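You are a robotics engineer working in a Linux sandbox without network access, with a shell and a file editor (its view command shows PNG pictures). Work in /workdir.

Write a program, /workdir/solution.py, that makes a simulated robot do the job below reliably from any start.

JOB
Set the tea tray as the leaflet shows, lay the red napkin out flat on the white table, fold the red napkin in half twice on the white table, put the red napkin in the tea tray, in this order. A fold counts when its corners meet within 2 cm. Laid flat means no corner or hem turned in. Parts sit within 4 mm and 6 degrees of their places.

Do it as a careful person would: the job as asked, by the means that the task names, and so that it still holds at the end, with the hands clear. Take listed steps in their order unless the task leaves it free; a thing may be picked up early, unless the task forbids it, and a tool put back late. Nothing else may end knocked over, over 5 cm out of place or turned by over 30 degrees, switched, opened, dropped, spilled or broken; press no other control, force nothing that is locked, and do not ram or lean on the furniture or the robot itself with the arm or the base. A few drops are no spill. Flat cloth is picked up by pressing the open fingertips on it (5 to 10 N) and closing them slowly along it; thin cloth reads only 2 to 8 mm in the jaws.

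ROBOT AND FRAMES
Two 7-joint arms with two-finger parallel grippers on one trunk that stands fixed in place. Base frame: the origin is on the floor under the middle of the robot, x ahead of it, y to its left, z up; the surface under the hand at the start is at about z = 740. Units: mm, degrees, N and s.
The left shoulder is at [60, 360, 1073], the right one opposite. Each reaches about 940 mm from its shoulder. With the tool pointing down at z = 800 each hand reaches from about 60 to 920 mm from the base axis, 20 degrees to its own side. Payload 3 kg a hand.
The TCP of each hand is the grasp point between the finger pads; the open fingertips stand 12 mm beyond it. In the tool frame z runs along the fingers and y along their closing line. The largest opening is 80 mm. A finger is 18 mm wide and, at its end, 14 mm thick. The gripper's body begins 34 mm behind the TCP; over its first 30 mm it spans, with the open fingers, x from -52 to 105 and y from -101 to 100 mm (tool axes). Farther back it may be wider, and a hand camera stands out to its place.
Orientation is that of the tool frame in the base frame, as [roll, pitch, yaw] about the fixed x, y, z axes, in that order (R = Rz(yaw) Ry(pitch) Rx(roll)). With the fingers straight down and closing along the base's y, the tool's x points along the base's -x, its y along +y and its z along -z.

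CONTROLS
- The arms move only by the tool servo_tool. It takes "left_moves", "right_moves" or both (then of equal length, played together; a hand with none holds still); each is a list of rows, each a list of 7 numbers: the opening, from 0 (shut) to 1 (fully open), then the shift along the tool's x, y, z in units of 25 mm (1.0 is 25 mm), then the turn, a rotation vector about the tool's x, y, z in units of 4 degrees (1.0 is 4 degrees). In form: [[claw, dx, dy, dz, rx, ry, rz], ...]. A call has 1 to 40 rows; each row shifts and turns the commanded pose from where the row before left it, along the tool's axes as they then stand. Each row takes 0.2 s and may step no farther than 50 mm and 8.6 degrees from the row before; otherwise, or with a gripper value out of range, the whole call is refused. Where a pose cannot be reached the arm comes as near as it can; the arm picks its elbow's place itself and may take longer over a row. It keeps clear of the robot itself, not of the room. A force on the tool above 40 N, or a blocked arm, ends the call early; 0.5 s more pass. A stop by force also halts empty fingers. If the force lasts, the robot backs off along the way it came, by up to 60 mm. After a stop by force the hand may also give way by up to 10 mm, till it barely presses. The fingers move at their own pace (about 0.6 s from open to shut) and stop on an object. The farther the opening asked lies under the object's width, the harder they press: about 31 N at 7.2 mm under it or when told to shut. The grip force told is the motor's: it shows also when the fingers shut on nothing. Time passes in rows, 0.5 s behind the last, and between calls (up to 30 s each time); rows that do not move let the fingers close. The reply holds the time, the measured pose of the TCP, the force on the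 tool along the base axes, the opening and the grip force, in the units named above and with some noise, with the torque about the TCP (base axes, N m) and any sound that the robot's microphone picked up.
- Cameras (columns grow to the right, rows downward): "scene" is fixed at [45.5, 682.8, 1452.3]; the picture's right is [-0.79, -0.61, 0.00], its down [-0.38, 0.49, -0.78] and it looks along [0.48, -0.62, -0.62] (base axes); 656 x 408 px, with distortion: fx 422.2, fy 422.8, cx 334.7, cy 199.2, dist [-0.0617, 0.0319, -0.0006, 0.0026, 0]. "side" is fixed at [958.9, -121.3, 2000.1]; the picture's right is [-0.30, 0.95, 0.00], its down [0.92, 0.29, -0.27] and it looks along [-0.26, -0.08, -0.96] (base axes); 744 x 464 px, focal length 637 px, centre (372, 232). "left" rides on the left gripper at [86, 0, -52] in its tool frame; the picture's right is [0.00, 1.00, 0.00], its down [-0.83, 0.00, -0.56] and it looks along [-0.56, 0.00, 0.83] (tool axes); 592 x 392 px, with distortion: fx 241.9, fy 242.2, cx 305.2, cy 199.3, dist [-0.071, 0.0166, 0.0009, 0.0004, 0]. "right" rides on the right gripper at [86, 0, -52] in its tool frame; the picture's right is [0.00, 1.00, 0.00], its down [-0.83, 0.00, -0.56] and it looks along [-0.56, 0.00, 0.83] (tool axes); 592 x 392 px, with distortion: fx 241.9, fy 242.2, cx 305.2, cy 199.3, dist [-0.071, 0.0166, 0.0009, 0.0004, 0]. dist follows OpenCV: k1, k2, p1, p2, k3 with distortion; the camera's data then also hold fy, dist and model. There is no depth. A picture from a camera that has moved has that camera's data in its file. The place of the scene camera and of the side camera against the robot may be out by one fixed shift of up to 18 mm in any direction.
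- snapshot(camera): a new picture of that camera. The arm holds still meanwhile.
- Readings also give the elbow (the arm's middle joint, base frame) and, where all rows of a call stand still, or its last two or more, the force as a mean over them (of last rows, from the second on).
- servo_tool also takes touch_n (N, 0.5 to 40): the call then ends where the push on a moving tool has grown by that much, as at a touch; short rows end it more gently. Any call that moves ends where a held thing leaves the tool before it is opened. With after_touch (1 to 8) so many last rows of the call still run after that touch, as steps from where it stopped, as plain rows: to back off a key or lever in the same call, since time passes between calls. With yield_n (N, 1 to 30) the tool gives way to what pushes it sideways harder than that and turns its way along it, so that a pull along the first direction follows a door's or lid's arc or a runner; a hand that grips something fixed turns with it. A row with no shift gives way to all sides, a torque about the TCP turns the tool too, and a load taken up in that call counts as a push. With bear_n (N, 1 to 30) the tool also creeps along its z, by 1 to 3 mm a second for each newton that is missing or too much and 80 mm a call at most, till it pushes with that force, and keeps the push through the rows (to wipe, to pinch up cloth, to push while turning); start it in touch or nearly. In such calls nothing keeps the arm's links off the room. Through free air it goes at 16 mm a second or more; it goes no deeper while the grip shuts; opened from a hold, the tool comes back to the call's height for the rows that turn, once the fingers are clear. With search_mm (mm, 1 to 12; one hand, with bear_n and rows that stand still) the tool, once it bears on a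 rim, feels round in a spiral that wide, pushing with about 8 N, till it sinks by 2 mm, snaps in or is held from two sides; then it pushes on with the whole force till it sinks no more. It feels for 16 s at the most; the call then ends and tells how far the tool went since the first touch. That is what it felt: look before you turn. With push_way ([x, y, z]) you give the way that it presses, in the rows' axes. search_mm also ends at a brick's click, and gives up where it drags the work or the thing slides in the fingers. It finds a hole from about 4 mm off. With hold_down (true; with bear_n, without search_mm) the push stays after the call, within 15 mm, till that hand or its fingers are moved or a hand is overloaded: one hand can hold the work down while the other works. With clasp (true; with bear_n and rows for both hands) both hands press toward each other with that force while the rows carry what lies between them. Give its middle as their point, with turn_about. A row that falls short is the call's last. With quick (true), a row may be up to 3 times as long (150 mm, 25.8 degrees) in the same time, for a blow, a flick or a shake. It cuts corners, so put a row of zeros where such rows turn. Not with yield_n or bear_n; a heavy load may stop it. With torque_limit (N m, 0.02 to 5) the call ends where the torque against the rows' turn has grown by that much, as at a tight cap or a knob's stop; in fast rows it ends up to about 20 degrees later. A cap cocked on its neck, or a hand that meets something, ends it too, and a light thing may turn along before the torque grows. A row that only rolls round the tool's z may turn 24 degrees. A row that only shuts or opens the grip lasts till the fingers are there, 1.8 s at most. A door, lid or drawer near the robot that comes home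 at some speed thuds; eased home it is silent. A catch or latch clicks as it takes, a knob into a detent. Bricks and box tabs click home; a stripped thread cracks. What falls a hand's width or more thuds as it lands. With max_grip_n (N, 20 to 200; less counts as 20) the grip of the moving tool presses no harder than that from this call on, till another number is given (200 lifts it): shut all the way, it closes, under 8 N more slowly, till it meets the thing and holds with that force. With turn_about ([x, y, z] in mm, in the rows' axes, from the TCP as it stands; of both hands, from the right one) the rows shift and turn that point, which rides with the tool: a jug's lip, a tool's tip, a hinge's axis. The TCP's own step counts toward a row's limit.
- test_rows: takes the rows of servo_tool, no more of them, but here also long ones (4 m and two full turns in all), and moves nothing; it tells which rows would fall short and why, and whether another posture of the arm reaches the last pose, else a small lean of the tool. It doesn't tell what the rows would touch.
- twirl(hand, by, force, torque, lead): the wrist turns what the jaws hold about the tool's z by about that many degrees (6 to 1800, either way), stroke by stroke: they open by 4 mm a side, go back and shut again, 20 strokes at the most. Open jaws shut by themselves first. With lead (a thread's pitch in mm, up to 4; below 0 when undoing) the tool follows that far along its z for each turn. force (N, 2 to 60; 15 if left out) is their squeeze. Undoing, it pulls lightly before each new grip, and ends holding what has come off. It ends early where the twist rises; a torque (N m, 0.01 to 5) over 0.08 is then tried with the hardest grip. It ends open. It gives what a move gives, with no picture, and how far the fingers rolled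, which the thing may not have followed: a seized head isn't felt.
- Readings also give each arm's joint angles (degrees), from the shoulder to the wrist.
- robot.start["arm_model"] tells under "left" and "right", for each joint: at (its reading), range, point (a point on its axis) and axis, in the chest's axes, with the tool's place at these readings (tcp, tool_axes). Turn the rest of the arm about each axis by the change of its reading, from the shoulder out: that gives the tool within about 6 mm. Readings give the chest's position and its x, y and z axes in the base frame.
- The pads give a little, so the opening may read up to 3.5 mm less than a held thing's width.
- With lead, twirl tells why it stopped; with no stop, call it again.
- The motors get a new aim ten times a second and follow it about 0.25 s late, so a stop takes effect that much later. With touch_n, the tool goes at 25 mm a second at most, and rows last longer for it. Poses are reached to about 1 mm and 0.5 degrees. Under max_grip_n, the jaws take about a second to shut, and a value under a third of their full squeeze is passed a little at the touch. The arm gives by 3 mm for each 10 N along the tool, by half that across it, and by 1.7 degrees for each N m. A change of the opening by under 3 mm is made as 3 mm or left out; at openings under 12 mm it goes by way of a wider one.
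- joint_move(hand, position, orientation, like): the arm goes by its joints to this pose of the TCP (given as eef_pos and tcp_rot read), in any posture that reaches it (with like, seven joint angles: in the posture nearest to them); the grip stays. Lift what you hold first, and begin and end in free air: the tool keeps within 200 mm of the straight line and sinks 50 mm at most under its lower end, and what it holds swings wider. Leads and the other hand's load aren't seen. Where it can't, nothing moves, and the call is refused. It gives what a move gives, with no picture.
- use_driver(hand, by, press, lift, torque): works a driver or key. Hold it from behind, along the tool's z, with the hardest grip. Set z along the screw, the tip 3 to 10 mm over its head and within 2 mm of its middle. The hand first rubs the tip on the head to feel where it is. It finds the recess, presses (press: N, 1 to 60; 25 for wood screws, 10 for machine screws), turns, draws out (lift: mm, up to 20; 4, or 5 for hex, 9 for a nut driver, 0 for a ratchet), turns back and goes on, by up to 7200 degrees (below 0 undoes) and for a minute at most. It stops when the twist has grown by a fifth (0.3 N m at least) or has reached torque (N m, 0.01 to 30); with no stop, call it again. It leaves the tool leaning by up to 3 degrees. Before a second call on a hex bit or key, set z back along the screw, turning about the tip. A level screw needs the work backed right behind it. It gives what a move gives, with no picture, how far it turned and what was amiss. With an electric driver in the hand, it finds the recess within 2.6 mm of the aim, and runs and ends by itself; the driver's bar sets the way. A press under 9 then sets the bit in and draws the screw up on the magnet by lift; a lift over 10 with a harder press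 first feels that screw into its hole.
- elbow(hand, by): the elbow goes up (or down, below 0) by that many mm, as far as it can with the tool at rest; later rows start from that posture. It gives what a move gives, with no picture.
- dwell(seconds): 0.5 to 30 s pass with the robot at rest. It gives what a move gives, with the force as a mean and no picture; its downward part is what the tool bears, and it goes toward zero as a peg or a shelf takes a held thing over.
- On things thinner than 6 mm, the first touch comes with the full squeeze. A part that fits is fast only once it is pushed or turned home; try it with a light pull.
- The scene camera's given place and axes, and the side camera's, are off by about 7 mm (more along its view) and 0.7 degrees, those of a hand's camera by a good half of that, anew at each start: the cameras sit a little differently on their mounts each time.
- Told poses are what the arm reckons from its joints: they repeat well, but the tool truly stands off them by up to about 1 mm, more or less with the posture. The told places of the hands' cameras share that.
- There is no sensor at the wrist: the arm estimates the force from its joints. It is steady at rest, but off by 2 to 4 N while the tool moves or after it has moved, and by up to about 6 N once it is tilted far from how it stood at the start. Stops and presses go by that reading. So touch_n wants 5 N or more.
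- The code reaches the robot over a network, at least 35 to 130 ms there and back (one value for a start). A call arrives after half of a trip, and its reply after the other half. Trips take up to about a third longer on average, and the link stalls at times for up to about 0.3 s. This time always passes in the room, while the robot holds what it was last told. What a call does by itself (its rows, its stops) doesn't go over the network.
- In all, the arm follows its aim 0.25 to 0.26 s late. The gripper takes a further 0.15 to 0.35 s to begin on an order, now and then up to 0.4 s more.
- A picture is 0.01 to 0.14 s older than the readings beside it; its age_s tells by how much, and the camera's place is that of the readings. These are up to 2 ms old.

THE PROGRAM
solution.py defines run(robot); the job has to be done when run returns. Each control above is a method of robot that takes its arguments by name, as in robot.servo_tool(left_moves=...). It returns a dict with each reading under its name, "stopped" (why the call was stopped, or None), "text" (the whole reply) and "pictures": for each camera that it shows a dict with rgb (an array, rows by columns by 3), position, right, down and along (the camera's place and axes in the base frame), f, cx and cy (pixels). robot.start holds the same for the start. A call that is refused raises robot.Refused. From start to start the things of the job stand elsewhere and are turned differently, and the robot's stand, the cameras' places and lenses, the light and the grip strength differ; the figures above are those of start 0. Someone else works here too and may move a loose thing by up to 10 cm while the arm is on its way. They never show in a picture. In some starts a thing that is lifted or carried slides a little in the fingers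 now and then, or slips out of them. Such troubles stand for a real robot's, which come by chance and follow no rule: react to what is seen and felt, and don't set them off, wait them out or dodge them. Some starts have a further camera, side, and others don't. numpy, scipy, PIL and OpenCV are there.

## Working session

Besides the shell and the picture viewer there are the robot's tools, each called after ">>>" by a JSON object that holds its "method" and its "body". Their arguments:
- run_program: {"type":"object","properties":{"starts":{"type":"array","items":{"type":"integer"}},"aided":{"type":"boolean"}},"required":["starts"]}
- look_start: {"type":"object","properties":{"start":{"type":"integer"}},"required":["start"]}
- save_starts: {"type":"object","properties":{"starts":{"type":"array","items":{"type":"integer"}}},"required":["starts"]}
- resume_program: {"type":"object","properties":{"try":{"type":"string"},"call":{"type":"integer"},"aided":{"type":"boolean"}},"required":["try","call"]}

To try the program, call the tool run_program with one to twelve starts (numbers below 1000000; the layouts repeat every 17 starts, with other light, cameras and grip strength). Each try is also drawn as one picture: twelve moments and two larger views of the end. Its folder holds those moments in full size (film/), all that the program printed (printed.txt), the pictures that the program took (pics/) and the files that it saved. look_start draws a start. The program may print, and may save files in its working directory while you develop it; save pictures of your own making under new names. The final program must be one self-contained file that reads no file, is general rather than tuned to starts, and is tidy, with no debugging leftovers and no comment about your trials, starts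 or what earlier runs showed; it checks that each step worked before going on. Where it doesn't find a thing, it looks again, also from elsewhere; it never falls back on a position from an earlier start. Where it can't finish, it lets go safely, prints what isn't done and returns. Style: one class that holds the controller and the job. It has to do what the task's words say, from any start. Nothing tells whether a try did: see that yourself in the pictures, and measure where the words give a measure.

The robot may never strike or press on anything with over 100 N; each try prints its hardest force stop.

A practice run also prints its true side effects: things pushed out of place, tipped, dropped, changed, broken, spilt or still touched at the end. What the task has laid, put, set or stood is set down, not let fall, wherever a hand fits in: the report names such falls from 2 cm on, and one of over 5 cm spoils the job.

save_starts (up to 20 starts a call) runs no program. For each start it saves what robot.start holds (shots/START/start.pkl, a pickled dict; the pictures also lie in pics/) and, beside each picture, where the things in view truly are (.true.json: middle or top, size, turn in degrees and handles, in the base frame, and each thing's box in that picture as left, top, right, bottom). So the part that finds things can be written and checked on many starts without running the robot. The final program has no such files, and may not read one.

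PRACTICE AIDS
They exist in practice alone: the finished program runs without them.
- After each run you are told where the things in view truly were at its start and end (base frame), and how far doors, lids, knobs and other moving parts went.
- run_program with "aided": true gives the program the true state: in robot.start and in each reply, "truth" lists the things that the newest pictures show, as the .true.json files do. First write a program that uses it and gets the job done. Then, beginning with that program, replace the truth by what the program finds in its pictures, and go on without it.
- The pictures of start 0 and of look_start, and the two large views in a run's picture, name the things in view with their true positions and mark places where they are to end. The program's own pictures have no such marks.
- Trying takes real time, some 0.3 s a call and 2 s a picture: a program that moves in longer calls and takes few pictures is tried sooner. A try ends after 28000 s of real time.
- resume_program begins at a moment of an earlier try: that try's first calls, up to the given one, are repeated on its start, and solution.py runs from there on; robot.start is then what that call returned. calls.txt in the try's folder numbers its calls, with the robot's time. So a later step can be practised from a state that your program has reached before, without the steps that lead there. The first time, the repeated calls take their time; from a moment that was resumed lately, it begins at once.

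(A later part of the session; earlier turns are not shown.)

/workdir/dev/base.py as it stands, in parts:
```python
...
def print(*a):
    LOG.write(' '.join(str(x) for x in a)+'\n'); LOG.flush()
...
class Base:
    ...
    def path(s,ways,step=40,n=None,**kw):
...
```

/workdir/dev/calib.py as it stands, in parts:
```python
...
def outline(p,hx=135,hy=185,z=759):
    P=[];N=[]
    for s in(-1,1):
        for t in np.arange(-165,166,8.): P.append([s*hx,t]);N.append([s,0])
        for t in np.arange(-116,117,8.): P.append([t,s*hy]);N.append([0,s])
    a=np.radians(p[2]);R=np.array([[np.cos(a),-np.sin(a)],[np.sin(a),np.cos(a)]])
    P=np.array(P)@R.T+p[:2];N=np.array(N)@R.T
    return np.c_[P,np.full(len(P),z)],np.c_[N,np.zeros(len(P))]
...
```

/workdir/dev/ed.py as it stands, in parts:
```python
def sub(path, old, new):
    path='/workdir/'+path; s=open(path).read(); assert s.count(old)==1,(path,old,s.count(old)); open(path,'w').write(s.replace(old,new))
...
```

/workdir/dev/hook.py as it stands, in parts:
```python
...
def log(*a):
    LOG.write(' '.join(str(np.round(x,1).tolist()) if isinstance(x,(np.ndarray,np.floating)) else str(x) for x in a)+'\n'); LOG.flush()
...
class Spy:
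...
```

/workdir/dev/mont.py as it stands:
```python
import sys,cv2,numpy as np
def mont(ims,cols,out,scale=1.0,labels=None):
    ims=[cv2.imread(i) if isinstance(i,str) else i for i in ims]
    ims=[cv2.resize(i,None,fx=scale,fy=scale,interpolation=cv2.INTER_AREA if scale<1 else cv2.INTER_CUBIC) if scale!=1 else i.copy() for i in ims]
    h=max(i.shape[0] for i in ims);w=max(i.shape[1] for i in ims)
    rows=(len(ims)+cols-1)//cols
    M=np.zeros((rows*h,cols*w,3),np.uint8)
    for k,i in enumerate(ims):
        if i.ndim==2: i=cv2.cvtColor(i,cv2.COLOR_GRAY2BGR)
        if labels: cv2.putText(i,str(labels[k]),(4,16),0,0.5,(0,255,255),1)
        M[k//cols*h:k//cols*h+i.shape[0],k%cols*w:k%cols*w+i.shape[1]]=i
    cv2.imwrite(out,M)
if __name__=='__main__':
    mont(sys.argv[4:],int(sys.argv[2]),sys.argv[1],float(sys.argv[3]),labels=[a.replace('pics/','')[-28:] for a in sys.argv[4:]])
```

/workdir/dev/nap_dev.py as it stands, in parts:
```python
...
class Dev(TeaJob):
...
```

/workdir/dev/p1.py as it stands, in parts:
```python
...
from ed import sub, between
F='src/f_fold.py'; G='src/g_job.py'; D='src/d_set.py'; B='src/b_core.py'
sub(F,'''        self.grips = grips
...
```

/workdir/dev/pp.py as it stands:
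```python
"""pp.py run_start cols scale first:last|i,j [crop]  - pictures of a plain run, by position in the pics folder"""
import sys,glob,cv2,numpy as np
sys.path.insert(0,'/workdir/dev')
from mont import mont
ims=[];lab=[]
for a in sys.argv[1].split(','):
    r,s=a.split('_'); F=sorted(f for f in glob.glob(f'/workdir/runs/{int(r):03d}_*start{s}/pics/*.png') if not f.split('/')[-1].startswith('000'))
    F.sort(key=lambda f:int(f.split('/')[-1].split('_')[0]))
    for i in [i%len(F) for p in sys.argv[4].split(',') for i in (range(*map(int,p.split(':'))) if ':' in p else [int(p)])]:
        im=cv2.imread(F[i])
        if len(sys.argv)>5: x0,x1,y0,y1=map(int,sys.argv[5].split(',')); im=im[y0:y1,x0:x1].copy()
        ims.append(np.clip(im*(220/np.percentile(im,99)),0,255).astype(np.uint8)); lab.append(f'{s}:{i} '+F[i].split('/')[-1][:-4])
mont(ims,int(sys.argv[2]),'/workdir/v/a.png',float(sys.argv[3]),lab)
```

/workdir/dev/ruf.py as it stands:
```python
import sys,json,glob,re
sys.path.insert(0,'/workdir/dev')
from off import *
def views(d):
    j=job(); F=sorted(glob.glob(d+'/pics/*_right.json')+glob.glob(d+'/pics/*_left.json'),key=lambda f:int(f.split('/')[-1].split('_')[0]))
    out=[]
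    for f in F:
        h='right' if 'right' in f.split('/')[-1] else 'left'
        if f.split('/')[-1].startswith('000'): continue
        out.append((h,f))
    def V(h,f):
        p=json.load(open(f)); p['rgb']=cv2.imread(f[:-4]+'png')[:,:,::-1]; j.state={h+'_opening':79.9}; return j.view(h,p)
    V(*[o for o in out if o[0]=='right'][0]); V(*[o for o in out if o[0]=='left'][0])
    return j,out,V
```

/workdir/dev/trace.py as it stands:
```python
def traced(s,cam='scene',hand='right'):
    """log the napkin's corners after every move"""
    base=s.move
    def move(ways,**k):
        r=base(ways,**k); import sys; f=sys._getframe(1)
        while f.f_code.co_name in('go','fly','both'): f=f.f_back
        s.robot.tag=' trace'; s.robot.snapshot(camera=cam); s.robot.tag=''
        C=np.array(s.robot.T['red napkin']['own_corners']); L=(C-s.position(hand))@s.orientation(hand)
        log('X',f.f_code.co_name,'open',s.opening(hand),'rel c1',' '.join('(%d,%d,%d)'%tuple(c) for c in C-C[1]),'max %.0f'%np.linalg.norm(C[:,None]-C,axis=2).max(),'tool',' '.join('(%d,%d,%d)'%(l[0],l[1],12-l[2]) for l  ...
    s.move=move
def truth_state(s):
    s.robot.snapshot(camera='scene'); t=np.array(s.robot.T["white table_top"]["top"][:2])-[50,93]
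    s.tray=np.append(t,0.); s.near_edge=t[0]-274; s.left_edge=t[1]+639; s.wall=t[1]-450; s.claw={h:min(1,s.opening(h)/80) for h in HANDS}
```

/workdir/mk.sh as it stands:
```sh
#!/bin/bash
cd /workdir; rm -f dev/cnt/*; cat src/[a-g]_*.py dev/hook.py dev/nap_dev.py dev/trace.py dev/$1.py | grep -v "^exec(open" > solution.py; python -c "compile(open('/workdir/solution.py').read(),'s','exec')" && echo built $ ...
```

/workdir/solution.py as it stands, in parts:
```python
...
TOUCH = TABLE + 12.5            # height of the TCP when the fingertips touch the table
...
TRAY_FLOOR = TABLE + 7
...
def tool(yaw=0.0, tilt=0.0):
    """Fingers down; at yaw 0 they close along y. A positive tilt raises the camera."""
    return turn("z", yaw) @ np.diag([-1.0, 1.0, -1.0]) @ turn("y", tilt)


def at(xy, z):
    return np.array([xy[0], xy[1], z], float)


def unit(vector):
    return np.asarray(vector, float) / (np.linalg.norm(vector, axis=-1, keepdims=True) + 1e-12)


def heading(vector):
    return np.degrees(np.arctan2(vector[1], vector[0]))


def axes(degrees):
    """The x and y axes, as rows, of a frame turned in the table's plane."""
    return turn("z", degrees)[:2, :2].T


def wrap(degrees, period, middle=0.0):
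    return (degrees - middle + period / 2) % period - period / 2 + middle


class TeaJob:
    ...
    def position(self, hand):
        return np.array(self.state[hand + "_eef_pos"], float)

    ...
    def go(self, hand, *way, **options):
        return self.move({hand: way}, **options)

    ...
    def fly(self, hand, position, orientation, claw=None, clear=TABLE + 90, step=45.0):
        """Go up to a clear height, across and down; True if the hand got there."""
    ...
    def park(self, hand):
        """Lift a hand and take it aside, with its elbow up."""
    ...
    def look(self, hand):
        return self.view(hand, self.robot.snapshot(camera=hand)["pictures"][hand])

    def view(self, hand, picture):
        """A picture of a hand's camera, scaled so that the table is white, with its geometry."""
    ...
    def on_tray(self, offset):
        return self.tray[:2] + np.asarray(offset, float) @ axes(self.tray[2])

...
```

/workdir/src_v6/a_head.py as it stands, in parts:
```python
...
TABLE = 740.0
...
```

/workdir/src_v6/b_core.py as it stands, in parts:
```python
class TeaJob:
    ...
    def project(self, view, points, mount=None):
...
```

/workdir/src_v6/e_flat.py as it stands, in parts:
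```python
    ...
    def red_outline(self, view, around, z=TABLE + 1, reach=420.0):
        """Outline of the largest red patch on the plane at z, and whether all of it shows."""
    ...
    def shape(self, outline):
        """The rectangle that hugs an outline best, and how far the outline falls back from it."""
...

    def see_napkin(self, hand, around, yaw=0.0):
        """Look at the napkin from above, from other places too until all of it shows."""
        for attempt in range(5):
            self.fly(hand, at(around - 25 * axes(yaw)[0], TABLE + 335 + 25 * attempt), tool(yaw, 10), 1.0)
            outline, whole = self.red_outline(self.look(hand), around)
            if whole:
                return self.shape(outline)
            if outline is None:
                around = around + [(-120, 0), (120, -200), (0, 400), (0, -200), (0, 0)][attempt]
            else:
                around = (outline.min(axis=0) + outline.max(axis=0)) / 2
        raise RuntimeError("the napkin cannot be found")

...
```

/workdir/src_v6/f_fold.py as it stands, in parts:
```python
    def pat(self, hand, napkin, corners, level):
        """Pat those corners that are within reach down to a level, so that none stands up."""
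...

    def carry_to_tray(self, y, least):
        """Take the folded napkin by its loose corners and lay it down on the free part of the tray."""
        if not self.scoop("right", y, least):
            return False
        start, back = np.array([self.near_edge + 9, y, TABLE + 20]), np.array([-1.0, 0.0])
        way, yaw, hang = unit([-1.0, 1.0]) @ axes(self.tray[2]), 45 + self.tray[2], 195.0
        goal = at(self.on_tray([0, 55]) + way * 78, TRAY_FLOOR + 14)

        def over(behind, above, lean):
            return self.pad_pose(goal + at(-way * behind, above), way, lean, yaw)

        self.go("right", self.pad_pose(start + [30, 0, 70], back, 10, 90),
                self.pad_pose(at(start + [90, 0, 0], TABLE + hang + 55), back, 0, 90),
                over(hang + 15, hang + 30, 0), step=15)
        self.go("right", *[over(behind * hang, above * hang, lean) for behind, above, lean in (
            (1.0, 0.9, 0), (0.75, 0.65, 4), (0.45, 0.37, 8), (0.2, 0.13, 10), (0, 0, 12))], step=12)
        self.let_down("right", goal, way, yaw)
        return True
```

```bash
cd /workdir && cat >> dev/ruf.py <<'E'
def ridge(j,v,outline):
    low=outline.min(0); high=outline.max(0)
    light=np.log(v['rgb'].sum(axis=2)+0.02).astype(np.float32)
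    r=np.abs(cv2.GaussianBlur(light,(0,0),1.2)-cv2.GaussianBlur(light,(0,0),3.0))
    m=np.zeros(light.shape,np.uint8); cv2.fillPoly(m,[np.round(j.project(v,np.insert(outline,2,TABLE+1,axis=1))).astype(np.int32)],1)
    m=cv2.erode(m,np.ones((15,15)))>0
    return r[m]
if __name__=='__main__':
  for run in (124,118,107):
    for d in sorted(glob.glob(f'/workdir/runs/{run}_*')):
        j,F,V=views(d); s=''
        for h,f in F[-11:-3]:
            v=V(h,f)
            if v['place'][2]<1100: s+='      -      '; continue
            o,w=j.red_outline(v,v['place'][:2]+[110,0])
            if o is None: s+='    none     ';continue
            r=ridge(j,v,o); s+=' %3d %3d %3d |'%(np.percentile(r,99)*1000,r.max()*1000,(r>0.04).sum())
        print(d[-3:],s)
E
python3 dev/ruf.py
```

```text
522       -            -        25  42   4 |  25  48   6 |  19  27   0 |  21  29   0 | 288 600 1019 | 294 584 1050 |
523       -            -        20  29   0 |  21  31   0 |  16  22   0 |  15  20   0 |  18  28   0 |  18  25   0 |
524       -            -        44  66  92 |  41  59  73 |  27  42   1 |  28  41   1 |  29  40   1 |  29  42   2 |
525       -            -        27  45   5 |  28  44   3 |  21  32   0 |  21  35   0 |  23  32   0 |  22  30   0 |
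526       -            -        38  63  43 |  35  59  40 |  27  37   0 |  27  36   0 |  27  38   0 |  28  40   1 |
527       -            -        29  46  10 |  31  49  10 |  22  31   0 |  21  32   0 |  22  28   0 |  22  33   0 |
528       -            -        31  50  22 |  34  49  23 |  23  34   0 |  27  33   0 |  32  43   7 |  31  47   3 |
529       -            -        33  54  18 |  35  51  20 |  29  40   2 |  28  37   0 |  32  49  12 |  33  42   9 |
530       -            -        26  34   0 |  30  50  15 |  27  40   1 |  24  31   0 |  27  37   0 |  27  39   0 |
531       -            -        37  77  44 |  37  62  47 |  27  37   0 |  27  36   0 |  31  45   6 |  30  42   6 |
532       -            -        50  70 171 |  47  71 160 |  27  38   0 |  28  40   1 |  32  44  12 |  31  45   6 |
533       -            -        24  43   2 |  23  37   0 |  21  31   0 |  20  36   0 |  25  44   2 |  22  35   0 |
510       -            -        25  36   0 |  28  48   7 |  30  39   0 |  32  46   7 |  32  49   9 |  33  56  17 |
511       -            -        31  56  11 |  32  48  19 |  21  39   0 |  22  33   0 |  27  39   0 |  25  38   0 |
512       -            -        37  53  35 |  33  47  15 |  26  34   0 |  24  36   0 |  29  40   2 |  28  43   2 |Traceback (most recent call last):
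  File "/workdir/dev/ruf.py", line 25, in <module>
    j,F,V=views(d); s=''
          ~~~~~^^^
  File "/workdir/dev/ruf.py", line 13, in views
    V(*[o for o in out if o[0]=='right'][0]); V(*[o for o in out if o[0]=='left'][0])
                                                 ~~~~~~~~~~~~~~~~~~~~~~~~~~~~~~~~^^^
IndexError: list index out of range
```

```bash
cd /workdir && cat dev/ed.py; grep -n "def truth_state" -A16 dev/*.py | head -40; cat dev/hook.py | head -60
```

```text
def sub(path, old, new):
    path='/workdir/'+path; s=open(path).read(); assert s.count(old)==1,(path,old,s.count(old)); open(path,'w').write(s.replace(old,new))
def between(path, a, b, new):
    path='/workdir/'+path; s=open(path).read(); i=s.index(a); j=s.index(b,i) if b else len(s); open(path,'w').write(s[:i]+new+s[j:])
dev/trace.py:11:def truth_state(s):
dev/trace.py-12-    s.robot.snapshot(camera='scene'); t=np.array(s.robot.T["white table_top"]["top"][:2])-[50,93]
dev/trace.py-13-    s.tray=np.append(t,0.); s.near_edge=t[0]-274; s.left_edge=t[1]+639; s.wall=t[1]-450; s.claw={h:min(1,s.opening(h)/80) for h in HANDS}

import pickle, time
LOG=open('log.txt','w')
def log(*a):
    LOG.write(' '.join(str(np.round(x,1).tolist()) if isinstance(x,(np.ndarray,np.floating)) else str(x) for x in a)+'\n'); LOG.flush()
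GLASS={(531,30):0,(505,-33):1,(459,-109):2,(481,-27):3,(372,-89):4,(466,-47):5,(416,10):6,(322,116):7,(434,-35):8,(511,-114):9,(419,82):10,(480,73):11,(501,-24):12,(483,23):13,(481,67):14,(387,93):15,(406,2):16}
class Spy:
    def __init__(s,r): s.r=r; s.start=r.start; s.Refused=r.Refused; s.T={}; s.pics=[]; s.last=r.start; s.note(r.start); s.n=0; s.tag=''
    def note(s,r):
        for x in r.get('truth') or []: s.T[x['name']+('_top' if 'top' in x else '')]=x
    def __getattr__(s,k):
        def call(**kw):
            r=getattr(s.r,k)(**kw); s.n+=1
            import sys; f=sys._getframe(1); chain=[]
            while f and len(chain)<5: chain.append(f.f_code.co_name); f=f.f_back
            chain=[c for c in chain if c not in('move','go','look','fly','run','<module>','_run_code')]
            if k=='snapshot':
                s.note(r); s.pics.append((kw['camera'],'/'.join(chain)+s.tag,r,{a:b for a,b in s.last.items() if a!='pictures'}))
                with open('log.pks','ab') as o: pickle.dump(s.pics[-1],o)
                log(f'  #{s.n} snap',kw['camera'],len(s.pics)-1,'/'.join(chain))
            elif k=='servo_tool':
                s.last=r
                for h in('left','right'):
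                    if h+'_moves' in kw: log(f"  #{s.n} [{r['clock']:.0f}] {'/'.join(chain[:2])} {h} n={len(kw[h+'_moves'])} {r[h+'_eef_pos']} {r[h+'_tcp_rot']} F {r[h+'_contact_force']} open {r[h+'_opening']}",'STOP '+r['stopped'][:110] if r['stopped'] else '')
                ex=[l[:200] for l in r['text'].split('\n') if not l.startswith(('left_','right_','left joints','right joints','clock','chest','head','stop'))]
                if ex: log('     TEXT',ex)
            elif k in('joint_move','elbow'):
                s.last=r; h=kw['hand']; log(f"  #{s.n} [{r['clock']:.0f}] {k} {'/'.join(chain[:2])} {h} {r[h+'_eef_pos']} {r[h+'_tcp_rot']} J {r[h+'_joint angles']}",'STOP '+r['stopped'][:110] if r['stopped'] else '')
            return r
        return call
```

```bash
cd /workdir && python3 - <<'E'
import sys; sys.path.insert(0,'dev')
from ed import *
sub('src/e_flat.py','''    def see_napkin(self, hand, around, yaw=0.0):
''','''    def ridged(self, view, outline):
        """Whether sharp lines on the napkin's face show that a layer is rolled back."""
        light = np.log(view["rgb"].sum(axis=2) + 0.02)
        lines = np.abs(cv2.GaussianBlur(light, (0, 0), 1.2) - cv2.GaussianBlur(light, (0, 0), 3.0))
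        border = self.project(view, np.insert(outline, 2, TABLE + 1, axis=1))
        face = cv2.fillPoly(np.zeros(light.shape, np.uint8), [np.int32(border)], 1)
        return np.sum(lines[cv2.erode(face, np.ones((15, 15))) > 0] > 0.12) > 15

    def see_napkin(self, hand, around, yaw=0.0):
''')
sub('src/e_flat.py','''            outline, whole = self.red_outline(self.look(hand), around)
            if whole:
                return self.shape(outline)
''','''            view = self.look(hand)
            outline, whole = self.red_outline(view, around)
            if whole:
                return {**self.shape(outline), "ridged": self.ridged(view, outline)}
''')
sub('src/f_fold.py','''    def carry_to_tray(self, y, least):
''','''    def tidy(self, hand, napkin, loose, level):
        """Brush a rolled-back layer out toward the corner numbered loose, pat that corner and look again."""
        for stroke in range(6):
            if not napkin["ridged"]:
                break
            corner = napkin["corners"][loose]
            out = unit(corner - napkin["centre"]) @ axes((0, 45, -45)[stroke % 3])
            end = corner + (out - unit(corner - napkin["centre"]) * np.sqrt(2)) * 30 * (stroke % 3 > 0)
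            height = level + TOUCH - TABLE + 3
            pose = tool(wrap(heading(out), 180, -20))
            if self.fly(hand, at(end - out * 120, height + 50), pose, 0.0, clear=TABLE + 130):
                self.go(hand, (at(end - out * 120, height), None, None), (at(end, height), None, None),
                        step=10, rest=0, touch_n=8)
                self.go(hand, (at(self.position(hand), height + 50), None, None), step=12, rest=0)
            napkin = self.see_napkin(hand, napkin["centre"])
        self.pat(hand, napkin, [napkin["corners"][loose]], level)
        return self.see_napkin(hand, napkin["centre"])

    def carry_to_tray(self, y, least):
''')
E
cat > dev/e58.py <<'E'
def run(robot):
    s=Dev(Spy(robot)); truth_state(s)
    n=s.see_napkin('right',s.on_tray([-20,48]))
    n=s.tidy('right',n,1,TRAY_FLOOR+4)
    print(n['ridged'],''.join(l[:150]+'\n' for l in open('log.txt') if l[0] in 'N' or 'STOP' in l))
    s.park('right')
E
./mk.sh e58; grep -c "def tidy" solution.py
```

```text
built e58
1
```

>>> {"method": "resume_program", "body": {"try": "124_start522", "call": 243, "aided": true}}

```text
start 522: the program ran to its end; ended at 594 s after 40 calls; force stops 0; side effects: none; picture: runs/125_start522/film.png
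truly, at the start (base frame, mm): tea glass middle [501.0, -24.0, 784.0], turned 87.0 degrees; tea infuser middle [470.0, -502.0, 776.0], turned -30.0 degrees; sugar pot middle [420.0, -335.0, 768.0], turned 45.0 degrees; sugar pot lid middle [414.0, -101.0, 756.0], turned 109.0 degrees; milk jug middle [423.0, -228.0, 774.0], turned 96.0 degrees; red napkin middle [651.0, 157.0, 744.0], its own corners [[678.0, 115.0, 741.0], [816.0, 285.0, 741.0], [609.0, 139.0, 741.0], [481.0, 39.0, 741.0]], 70% lying open; white table top [675.0, -167.0, 740.0], turned 90.0 degrees; tea tray top [625.0, -212.0, 747.0], turned -90.0 degrees; tea tray middle [625.0, -260.0, 750.0], turned -90.0 degrees; leaflet middle [874.0, -157.0, 873.0], turned -90.0 degrees
truly, at the end (base frame, mm): tea glass middle [650.0, -344.0, 791.0], turned 103.0 degrees; tea infuser middle [651.0, -344.0, 811.0], turned -15.0 degrees; sugar pot middle [566.0, -367.0, 775.0], turned 30.0 degrees; sugar pot lid middle [567.0, -367.0, 811.0], turned 169.0 degrees; milk jug middle [483.0, -391.0, 781.0], turned 112.0 degrees; red napkin middle [430.0, -141.0, 756.0], its own corners [[361.0, -104.0, 748.0], [359.0, -112.0, 753.0], [327.0, -101.0, 736.0], [367.0, -111.0, 749.0]], 25% lying open; white table top [675.0, -167.0, 740.0], turned 90.0 degrees; tea tray top [516.0, -196.0, 747.0], turned -74.0 degrees; pizza box right lid wing middle [440.0, 609.0, 741.0], turned to 0.0 degrees (shut 90.0, open 0.0); pizza box lid middle [558.0, 613.0, 741.0], turned to 0.0 degrees (shut 90.0, open 0.0); pizza box back wall middle [558.0, 740.0, 741.0], turned to -0.0 degrees (shut 90.0, open 0.0); pizza box lid flap middle [558.0, 490.0, 741.0], turned to 0.0 degrees (shut 90.0, open 0.0); tea tray middle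 [530.0, -242.0, 750.0], turned -74.0 degrees; pizza box left lid wing middle [675.0, 609.0, 741.0], turned to 0.0 degrees (shut 90.0, open 0.0); pizza box left back ear middle [685.0, 740.0, 741.0], turned to 0.0 degrees (shut 90.0, open 0.0)
truly, parts that move: pizza box right lid wing turns from 90 (shut) to 0 (open) degrees: 0 at the start, 0 to 0 on the way, 0 at the end; pizza box lid turns from 90 (shut) to 0 (open) degrees: 0 at the start, 0 to 0 on the way, 0 at the end; pizza box back wall turns from 90 (shut) to 0 (open) degrees: -0 at the start, -0 to -0 on the way, -0 at the end; pizza box lid flap turns from 90 (shut) to 0 (open) degrees: 0 at the start, 0 to 0 on the way, 0 at the end; pizza box left lid wing turns from 90 (shut) to 0 (open) degrees: 0 at the start, 0 to 0 on the way, 0 at the end; pizza box left back ear turns from 90 (shut) to 0 (open) degrees: 0 at the start, 0 to 0 on the way, 0 at the end
True N c[-5. 67.] yaw 0.0 size [165. 166.] gap 8 | [ 547 -108](-9,-4,9) (0,0,9) (1,-51,39) (-3,-12,8) top 786.0 max 59

N c[-11.  80.] yaw 5.5 size [175. 167.] gap 25 | [ 533 -103](2,-7,9) (0,0,9) (-13,-10,18) (8,-15,8) top 778.0 max 24

N c[-66.  57.] yaw 35.5 size [193. 159.] gap 28 | [ 497 -158](3,15,8) (0,0,8) (-50,-50,31) (0,6,7) top 784.0 max 87

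N c[-111.   99.] yaw 30.5 size [183. 165.] gap 35 | [ 444 -120](0,12,8) (0,0,9) (-14,-68,60) (0,-2,7) top 800.0 max 96

N c[-158.  103.] yaw 38.0 size [198. 172.] gap 42 | [ 398 -128](-3,12,8) (0,0,9) (-43,-33,4) (0,-2,7) top 780.0 max 60

  #25 [564] tidy right n=17 [464.4, -93.5, 772.3] [-179.7, 0.0, -133.0] F [-2.0, -1.1, 0.6] open 0.0 STOP stopped in row 6 (right hand): the force on 
N c[-155.  102.] yaw 37.5 size [196. 171.] gap 39 | [ 398 -128](-2,12,8) (0,0,9) (-41,-32,2) (0,-2,7) top 780.0 max 59

N c[-189.  131.] yaw 24.5 size [185. 168.] gap 48 | [ 359 -114](2,10,8) (0,0,14) (-34,12,7) (8,3,8) top 792.0 max 43

N c[-187.  128.] yaw 25.0 size [186. 167.] gap 48 | [ 359 -112](2,8,8) (0,0,13) (-32,11,-4) (8,1,9) top 790.0 max 43
```

```bash
cd /workdir && grep -n "tidy right" runs/125_start522/log.txt | cut -c1-200; python3 dev/pp.py 125_522 4 1.3 0:8 150,410,30,260
```

```text
5:  #4 [506] tidy right n=10 [624.1, -196.4, 816.6] [-179.7, -0.3, 136.7] F [0.0, -1.2, -1.7] open 0.0 
6:  #5 [514] tidy right n=18 [538.3, -113.3, 765.5] [-179.7, -0.3, 136.7] F [0.1, -0.4, 0.4] open 0.0 
7:  #6 [515] tidy right n=5 [537.4, -114.2, 816.4] [-179.7, -0.3, 136.6] F [-0.3, -0.7, 0.0] open 0.0 
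11:  #9 [520] tidy right n=9 [643.9, -123.4, 816.0] [180.0, -0.1, -170.1] F [0.3, 0.2, 1.6] open 0.0 
12:  #10 [527] tidy right n=17 [526.4, -143.4, 766.9] [180.0, 0.0, -170.1] F [1.6, 0.5, 1.2] open 0.0 
13:  #11 [529] tidy right n=5 [526.2, -143.4, 816.1] [180.0, 0.0, -170.1] F [-0.1, -1.3, -0.6] open 0.0 
17:  #14 [534] tidy right n=10 [558.6, -268.2, 816.6] [-179.9, -0.1, 139.3] F [0.3, -0.8, 0.7] open 0.0 
18:  #15 [541] tidy right n=18 [466.7, -187.8, 766.6] [-180.0, 0.0, 139.3] F [2.6, -0.8, -0.4] open 0.0 
19:  #16 [543] tidy right n=5 [466.8, -188.8, 815.7] [-179.9, -0.1, 139.3] F [0.0, 0.0, -0.3] open 0.0 
23:  #19 [547] tidy right n=9 [537.1, -158.2, 816.4] [-180.0, 0.1, -172.5] F [-0.1, -0.5, -0.4] open 0.0 
24:  #20 [555] tidy right n=17 [418.4, -173.4, 767.5] [-180.0, 0.2, -172.5] F [2.5, 0.5, 1.0] open 0.0 
25:  #21 [556] tidy right n=5 [418.3, -173.1, 816.1] [-180.0, 0.1, -172.5] F [0.3, 0.1, -1.5] open 0.0 
29:  #24 [561] tidy right n=11 [465.2, -93.5, 816.3] [-179.7, 0.0, -133.0] F [0.3, 0.2, -0.7] open 0.0 
30:  #25 [564] tidy right n=17 [464.4, -93.5, 772.3] [-179.7, 0.0, -133.0] F [-2.0, -1.1, 0.6] open 0.0 STOP stopped in row 6 (right hand): the force on the tool changed by as much as was asked; the c
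31:  #26 [566] tidy right n=4 [464.4, -93.8, 816.5] [-179.7, 0.0, -133.0] F [-0.3, -0.7, -0.7] open 0.0 
35:  #29 [571] tidy right n=10 [471.0, -220.6, 815.3] [179.9, -0.3, 136.1] F [-1.0, -0.4, 0.7] open 0.0 
36:  #30 [578] tidy right n=17 [385.4, -138.7, 766.6] [179.8, -0.3, 136.1] F [2.3, -1.2, 1.2] open 0.0 
37:  #31 [580] tidy right n=5 [384.2, -138.5, 815.5] [179.9, -0.3, 136.1] F [-0.1, -0.8, 0.0] open 0.0 
41:  #34 [584] pat/tidy right n=10 [336.3, -102.7, 803.8] [179.7, -0.1, 179.9] F [-0.4, -0.3, 0.8] open 0.0 
42:  #35 [587] pat/tidy right n=5 [337.1, -103.7, 763.3] [179.7, -0.1, -180.0] F [-0.2, -0.3, 1.0] open 0.0 
43:  #36 [588] pat/tidy right n=5 [336.6, -103.5, 802.9] [179.7, -0.1, 179.9] F [1.4, -0.5, 0.7] open 0.0 
```

View /workdir/v/a.png

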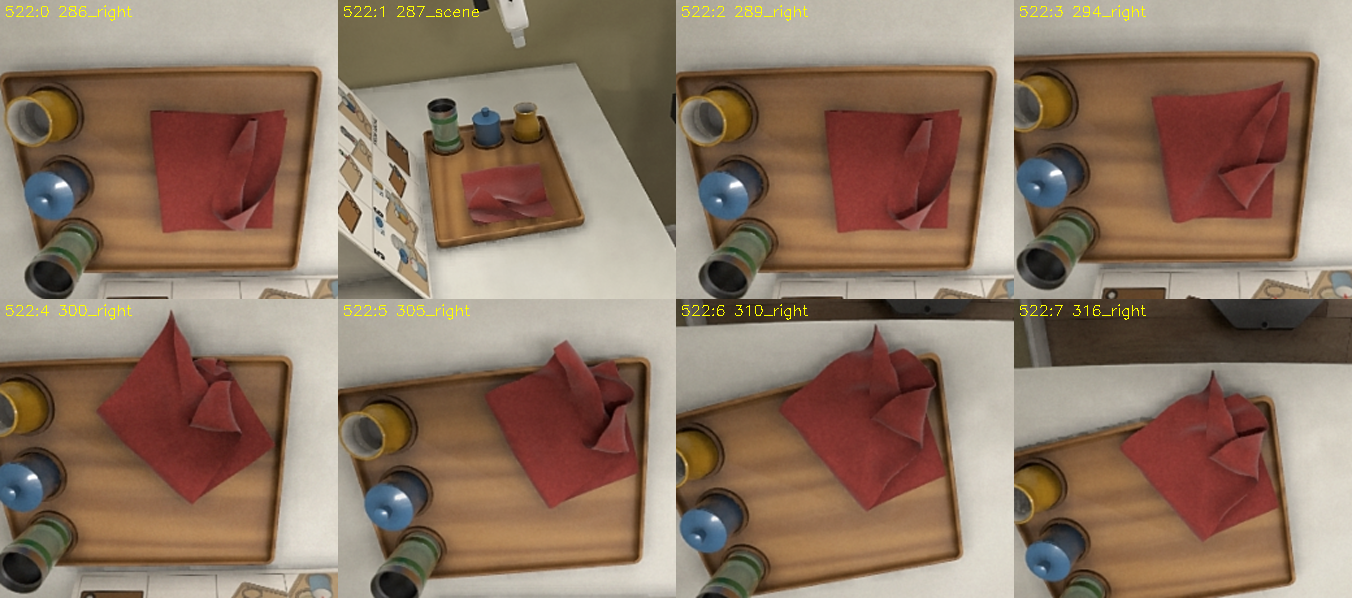

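```bash
cd /workdir && cat > dev/e58.py <<'E'
def stroke(s,x,y0,y1,h,claw):
    pose=tool(-90); a,b=s.on_tray([x,y0]),s.on_tray([x,y1]); z=TRAY_FLOOR+12.5+h
    s.fly('right',at(a,z+50),pose,claw,clear=TABLE+130)
    s.go('right',(at(a,z),None,None),(at(b,z),None,None),step=10,rest=0,touch_n=8)
    s.go('right',(at(s.position('right'),z+50),None,None),step=12,rest=0)
    return s.see_napkin('right',s.on_tray([-20,48]))
def run(robot):
    s=Dev(Spy(robot)); truth_state(s)
    n=s.see_napkin('right',s.on_tray([-20,48]))
    for x in (45,-5,-55):
        n=stroke(s,x,50,152,9,0.0); log('N ridged',n['ridged'])
        if not n['ridged']: break
    print(''.join(l[:150]+'\n' for l in open('log.txt') if l[0] in 'N' or 'STOP' in l))
    s.park('right')
E
./mk.sh e58; grep -c "def stroke" solution.py
```

```text
built e58
1
```

>>> {"method": "resume_program", "body": {"try": "124_start522", "call": 243, "aided": true}}

```text
start 522: the program ran to its end; ended at 553 s after 20 calls; force stops 0; side effects: none; picture: runs/126_start522/film.png
truly, at the start (base frame, mm): tea glass middle [501.0, -24.0, 784.0], turned 87.0 degrees; tea infuser middle [470.0, -502.0, 776.0], turned -30.0 degrees; sugar pot middle [420.0, -335.0, 768.0], turned 45.0 degrees; sugar pot lid middle [414.0, -101.0, 756.0], turned 109.0 degrees; milk jug middle [423.0, -228.0, 774.0], turned 96.0 degrees; red napkin middle [651.0, 157.0, 744.0], its own corners [[678.0, 115.0, 741.0], [816.0, 285.0, 741.0], [609.0, 139.0, 741.0], [481.0, 39.0, 741.0]], 70% lying open; white table top [675.0, -167.0, 740.0], turned 90.0 degrees; tea tray top [625.0, -212.0, 747.0], turned -90.0 degrees; tea tray middle [625.0, -260.0, 750.0], turned -90.0 degrees; leaflet middle [874.0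, -157.0, 873.0], turned -90.0 degrees
truly, at the end (base frame, mm): tea glass middle [712.0, -390.0, 791.0], turned 87.0 degrees; tea infuser middle [712.0, -389.0, 811.0], turned -30.0 degrees; sugar pot middle [624.0, -390.0, 775.0], turned 14.0 degrees; sugar pot lid middle [625.0, -389.0, 811.0], turned 153.0 degrees; milk jug middle [540.0, -389.0, 781.0], turned 96.0 degrees; red napkin middle [622.0, -163.0, 751.0], its own corners [[528.0, -113.0, 749.0], [533.0, -105.0, 749.0], [539.0, -99.0, 754.0], [535.0, -118.0, 748.0]], 26% lying open; white table top [675.0, -167.0, 740.0], turned 90.0 degrees; tea tray top [625.0, -212.0, 747.0], turned -90.0 degrees; pizza box right lid wing middle [440.0, 609.0, 741.0], turned to 0.0 degrees (shut 90.0, open 0.0); pizza box right back ear middle [431.0, 740.0, 741.0], turned to 0.0 degrees (shut 90.0, open 0.0); pizza box lid middle [558.0, 613.0, 741.0], turned to 0.0 degrees (shut 90.0, open 0.0); pizza box back wall middle [558.0, 740.0, 741.0], turned to -0.0 degrees (shut 90.0, open 0.0); pizza box lid flap middle [558.0, 490.0, 741.0], turned to 0.0 degrees (shut 90.0, open 0.0); pizza box right side middle [430.0, 872.0, 741.0], turned to 0.0 degrees (shut 90.0, open 0.0); pizza box middle [558.0, 872.0, 741.0], turned -180.0 degrees; pizza box left lid wing middle [675.0, 609.0, 741.0], turned to 0.0 degrees (shut 90.0, open 0.0)
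truly, parts that move: pizza box right lid wing turns from 90 (shut) to 0 (open) degrees: 0 at the start, 0 to 0 on the way, 0 at the end; pizza box right back ear turns from 90 (shut) to 0 (open) degrees: 0 at the start, 0 to 0 on the way, 0 at the end; pizza box lid turns from 90 (shut) to 0 (open) degrees: 0 at the start, 0 to 0 on the way, 0 at the end; pizza box back wall turns from 90 (shut) to 0 (open) degrees: -0 at the start, -0 to -0 on the way, -0 at the end; pizza box lid flap turns from 90 (shut) to 0 (open) degrees: 0 at the start, 0 to 0 on the way, 0 at the end; pizza box right side turns from 90 (shut) to 0 (open) degrees: 0 at the start, 0 to 0 on the way, 0 at the end; pizza box left lid wing turns from 90 (shut) to 0 (open) degrees: 0 at the start, 0 to 0 on the way, 0 at the end
N c[-5. 67.] yaw 0.0 size [165. 166.] gap 8 | [ 547 -108](-9,-4,9) (0,0,9) (1,-51,39) (-3,-12,8) top 786.0 max 59

N c[ 2. 97.] yaw 14.5 size [171. 161.] gap 11 | [ 533 -105](-5,-8,9) (0,0,9) (25,-51,33) (2,-13,8) top 773.0 max 62

N ridged True

N c[ 1. 97.] yaw 15.5 size [170. 161.] gap 11 | [ 533 -105](-5,-8,9) (0,0,9) (25,-51,33) (2,-13,8) top 773.0 max 62

N ridged True

N c[  1. 100.] yaw 15.0 size [170. 167.] gap 14 | [ 533 -105](-5,-8,9) (0,0,9) (6,6,14) (2,-13,8) top 775.0 max 20

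N ridged True
```

```bash
cd /workdir && python3 dev/pp.py 126_522 4 1.6 2:6 200,410,50,240
```

```text
(no output)
```

View /workdir/v/a.png

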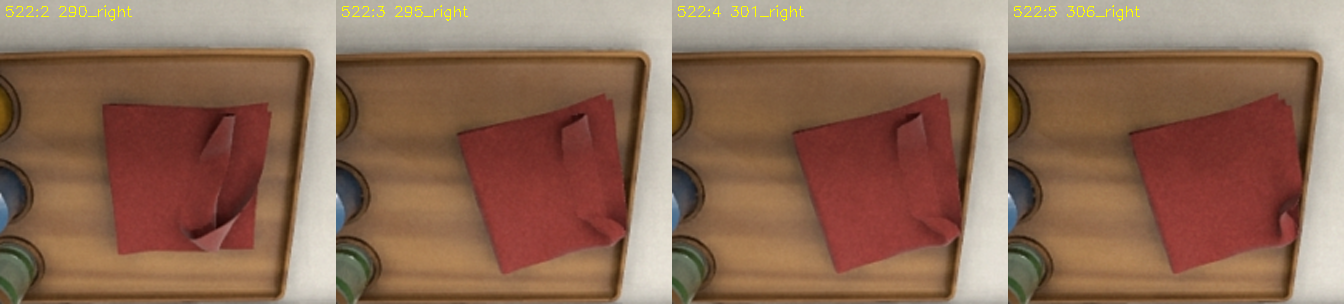

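```bash
cd /workdir && sed -i 's/for x in (45,-5,-55):/for x in (-55,-15,20,50):/; s/stroke(s,x,50,152,9,0.0)/stroke(s,x,40,150,9,0.0)/' dev/e58.py && ./mk.sh e58; grep -c "(-55,-15,20,50)" solution.py
```

```text
built e58
1
```

>>> {"method": "resume_program", "body": {"try": "124_start522", "call": 243, "aided": true}}

```text
start 522: the program ran to its end; ended at 523 s after 10 calls; force stops 0; side effects: none; picture: runs/127_start522/film.png
truly, at the start (base frame, mm): tea glass middle [501.0, -24.0, 784.0], turned 87.0 degrees; tea infuser middle [470.0, -502.0, 776.0], turned -30.0 degrees; sugar pot middle [420.0, -335.0, 768.0], turned 45.0 degrees; sugar pot lid middle [414.0, -101.0, 756.0], turned 109.0 degrees; milk jug middle [423.0, -228.0, 774.0], turned 96.0 degrees; red napkin middle [651.0, 157.0, 744.0], its own corners [[678.0, 115.0, 741.0], [816.0, 285.0, 741.0], [609.0, 139.0, 741.0], [481.0, 39.0, 741.0]], 70% lying open; white table top [675.0, -167.0, 740.0], turned 90.0 degrees; tea tray top [625.0, -212.0, 747.0], turned -90.0 degrees; tea tray middle [625.0, -260.0, 750.0], turned -90.0 degrees; leaflet middle [874.0, -157.0, 873.0], turned -90.0 degrees
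truly, at the end (base frame, mm): tea glass middle [712.0, -390.0, 791.0], turned 87.0 degrees; tea infuser middle [712.0, -389.0, 811.0], turned -30.0 degrees; sugar pot middle [624.0, -390.0, 775.0], turned 14.0 degrees; sugar pot lid middle [625.0, -389.0, 811.0], turned 153.0 degrees; milk jug middle [540.0, -389.0, 781.0], turned 96.0 degrees; red napkin middle [616.0, -188.0, 750.0], its own corners [[538.0, -112.0, 749.0], [546.0, -109.0, 749.0], [547.0, -116.0, 750.0], [543.0, -120.0, 748.0]], 27% lying open; white table top [675.0, -167.0, 740.0], turned 90.0 degrees; tea tray top [625.0, -212.0, 747.0], turned -90.0 degrees; pizza box right lid wing middle [440.0, 609.0, 741.0], turned to 0.0 degrees (shut 90.0, open 0.0); pizza box right back ear middle [431.0, 740.0, 741.0], turned to 0.0 degrees (shut 90.0, open 0.0); pizza box lid middle [558.0, 613.0, 741.0], turned to 0.0 degrees (shut 90.0, open 0.0); pizza box back wall middle [558.0, 740.0, 741.0], turned to -0.0 degrees (shut 90.0, open 0.0); pizza box lid flap middle [558.0, 490.0, 741.0], turned to 0.0 degrees (shut 90.0, open 0.0); pizza box right side middle [430.0, 872.0, 741.0], turned to 0.0 degrees (shut 90.0, open 0.0); pizza box middle [558.0, 872.0, 741.0], turned -180.0 degrees; pizza box left lid wing middle [675.0, 609.0, 741.0], turned to 0.0 degrees (shut 90.0, open 0.0)
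truly, parts that move: pizza box right lid wing turns from 90 (shut) to 0 (open) degrees: 0 at the start, 0 to 0 on the way, 0 at the end; pizza box right back ear turns from 90 (shut) to 0 (open) degrees: 0 at the start, 0 to 0 on the way, 0 at the end; pizza box lid turns from 90 (shut) to 0 (open) degrees: 0 at the start, 0 to 0 on the way, 0 at the end; pizza box back wall turns from 90 (shut) to 0 (open) degrees: -0 at the start, -0 to -0 on the way, -0 at the end; pizza box lid flap turns from 90 (shut) to 0 (open) degrees: 0 at the start, 0 to 0 on the way, 0 at the end; pizza box right side turns from 90 (shut) to 0 (open) degrees: 0 at the start, 0 to 0 on the way, 0 at the end; pizza box left lid wing turns from 90 (shut) to 0 (open) degrees: 0 at the start, 0 to 0 on the way, 0 at the end
N c[-5. 67.] yaw 0.0 size [165. 166.] gap 8 | [ 547 -108](-9,-4,9) (0,0,9) (1,-51,39) (-3,-12,8) top 786.0 max 59

N c[-3. 68.] yaw 0.0 size [170. 168.] gap 10 | [ 546 -109](-8,-3,9) (0,0,9) (1,-7,10) (-3,-11,8) top 763.0 max 11

N ridged False
```

```bash
cd /workdir && python3 dev/pp.py 127_522 4 1.6 -4:0 200,410,50,240
```

```text
(no output)
```

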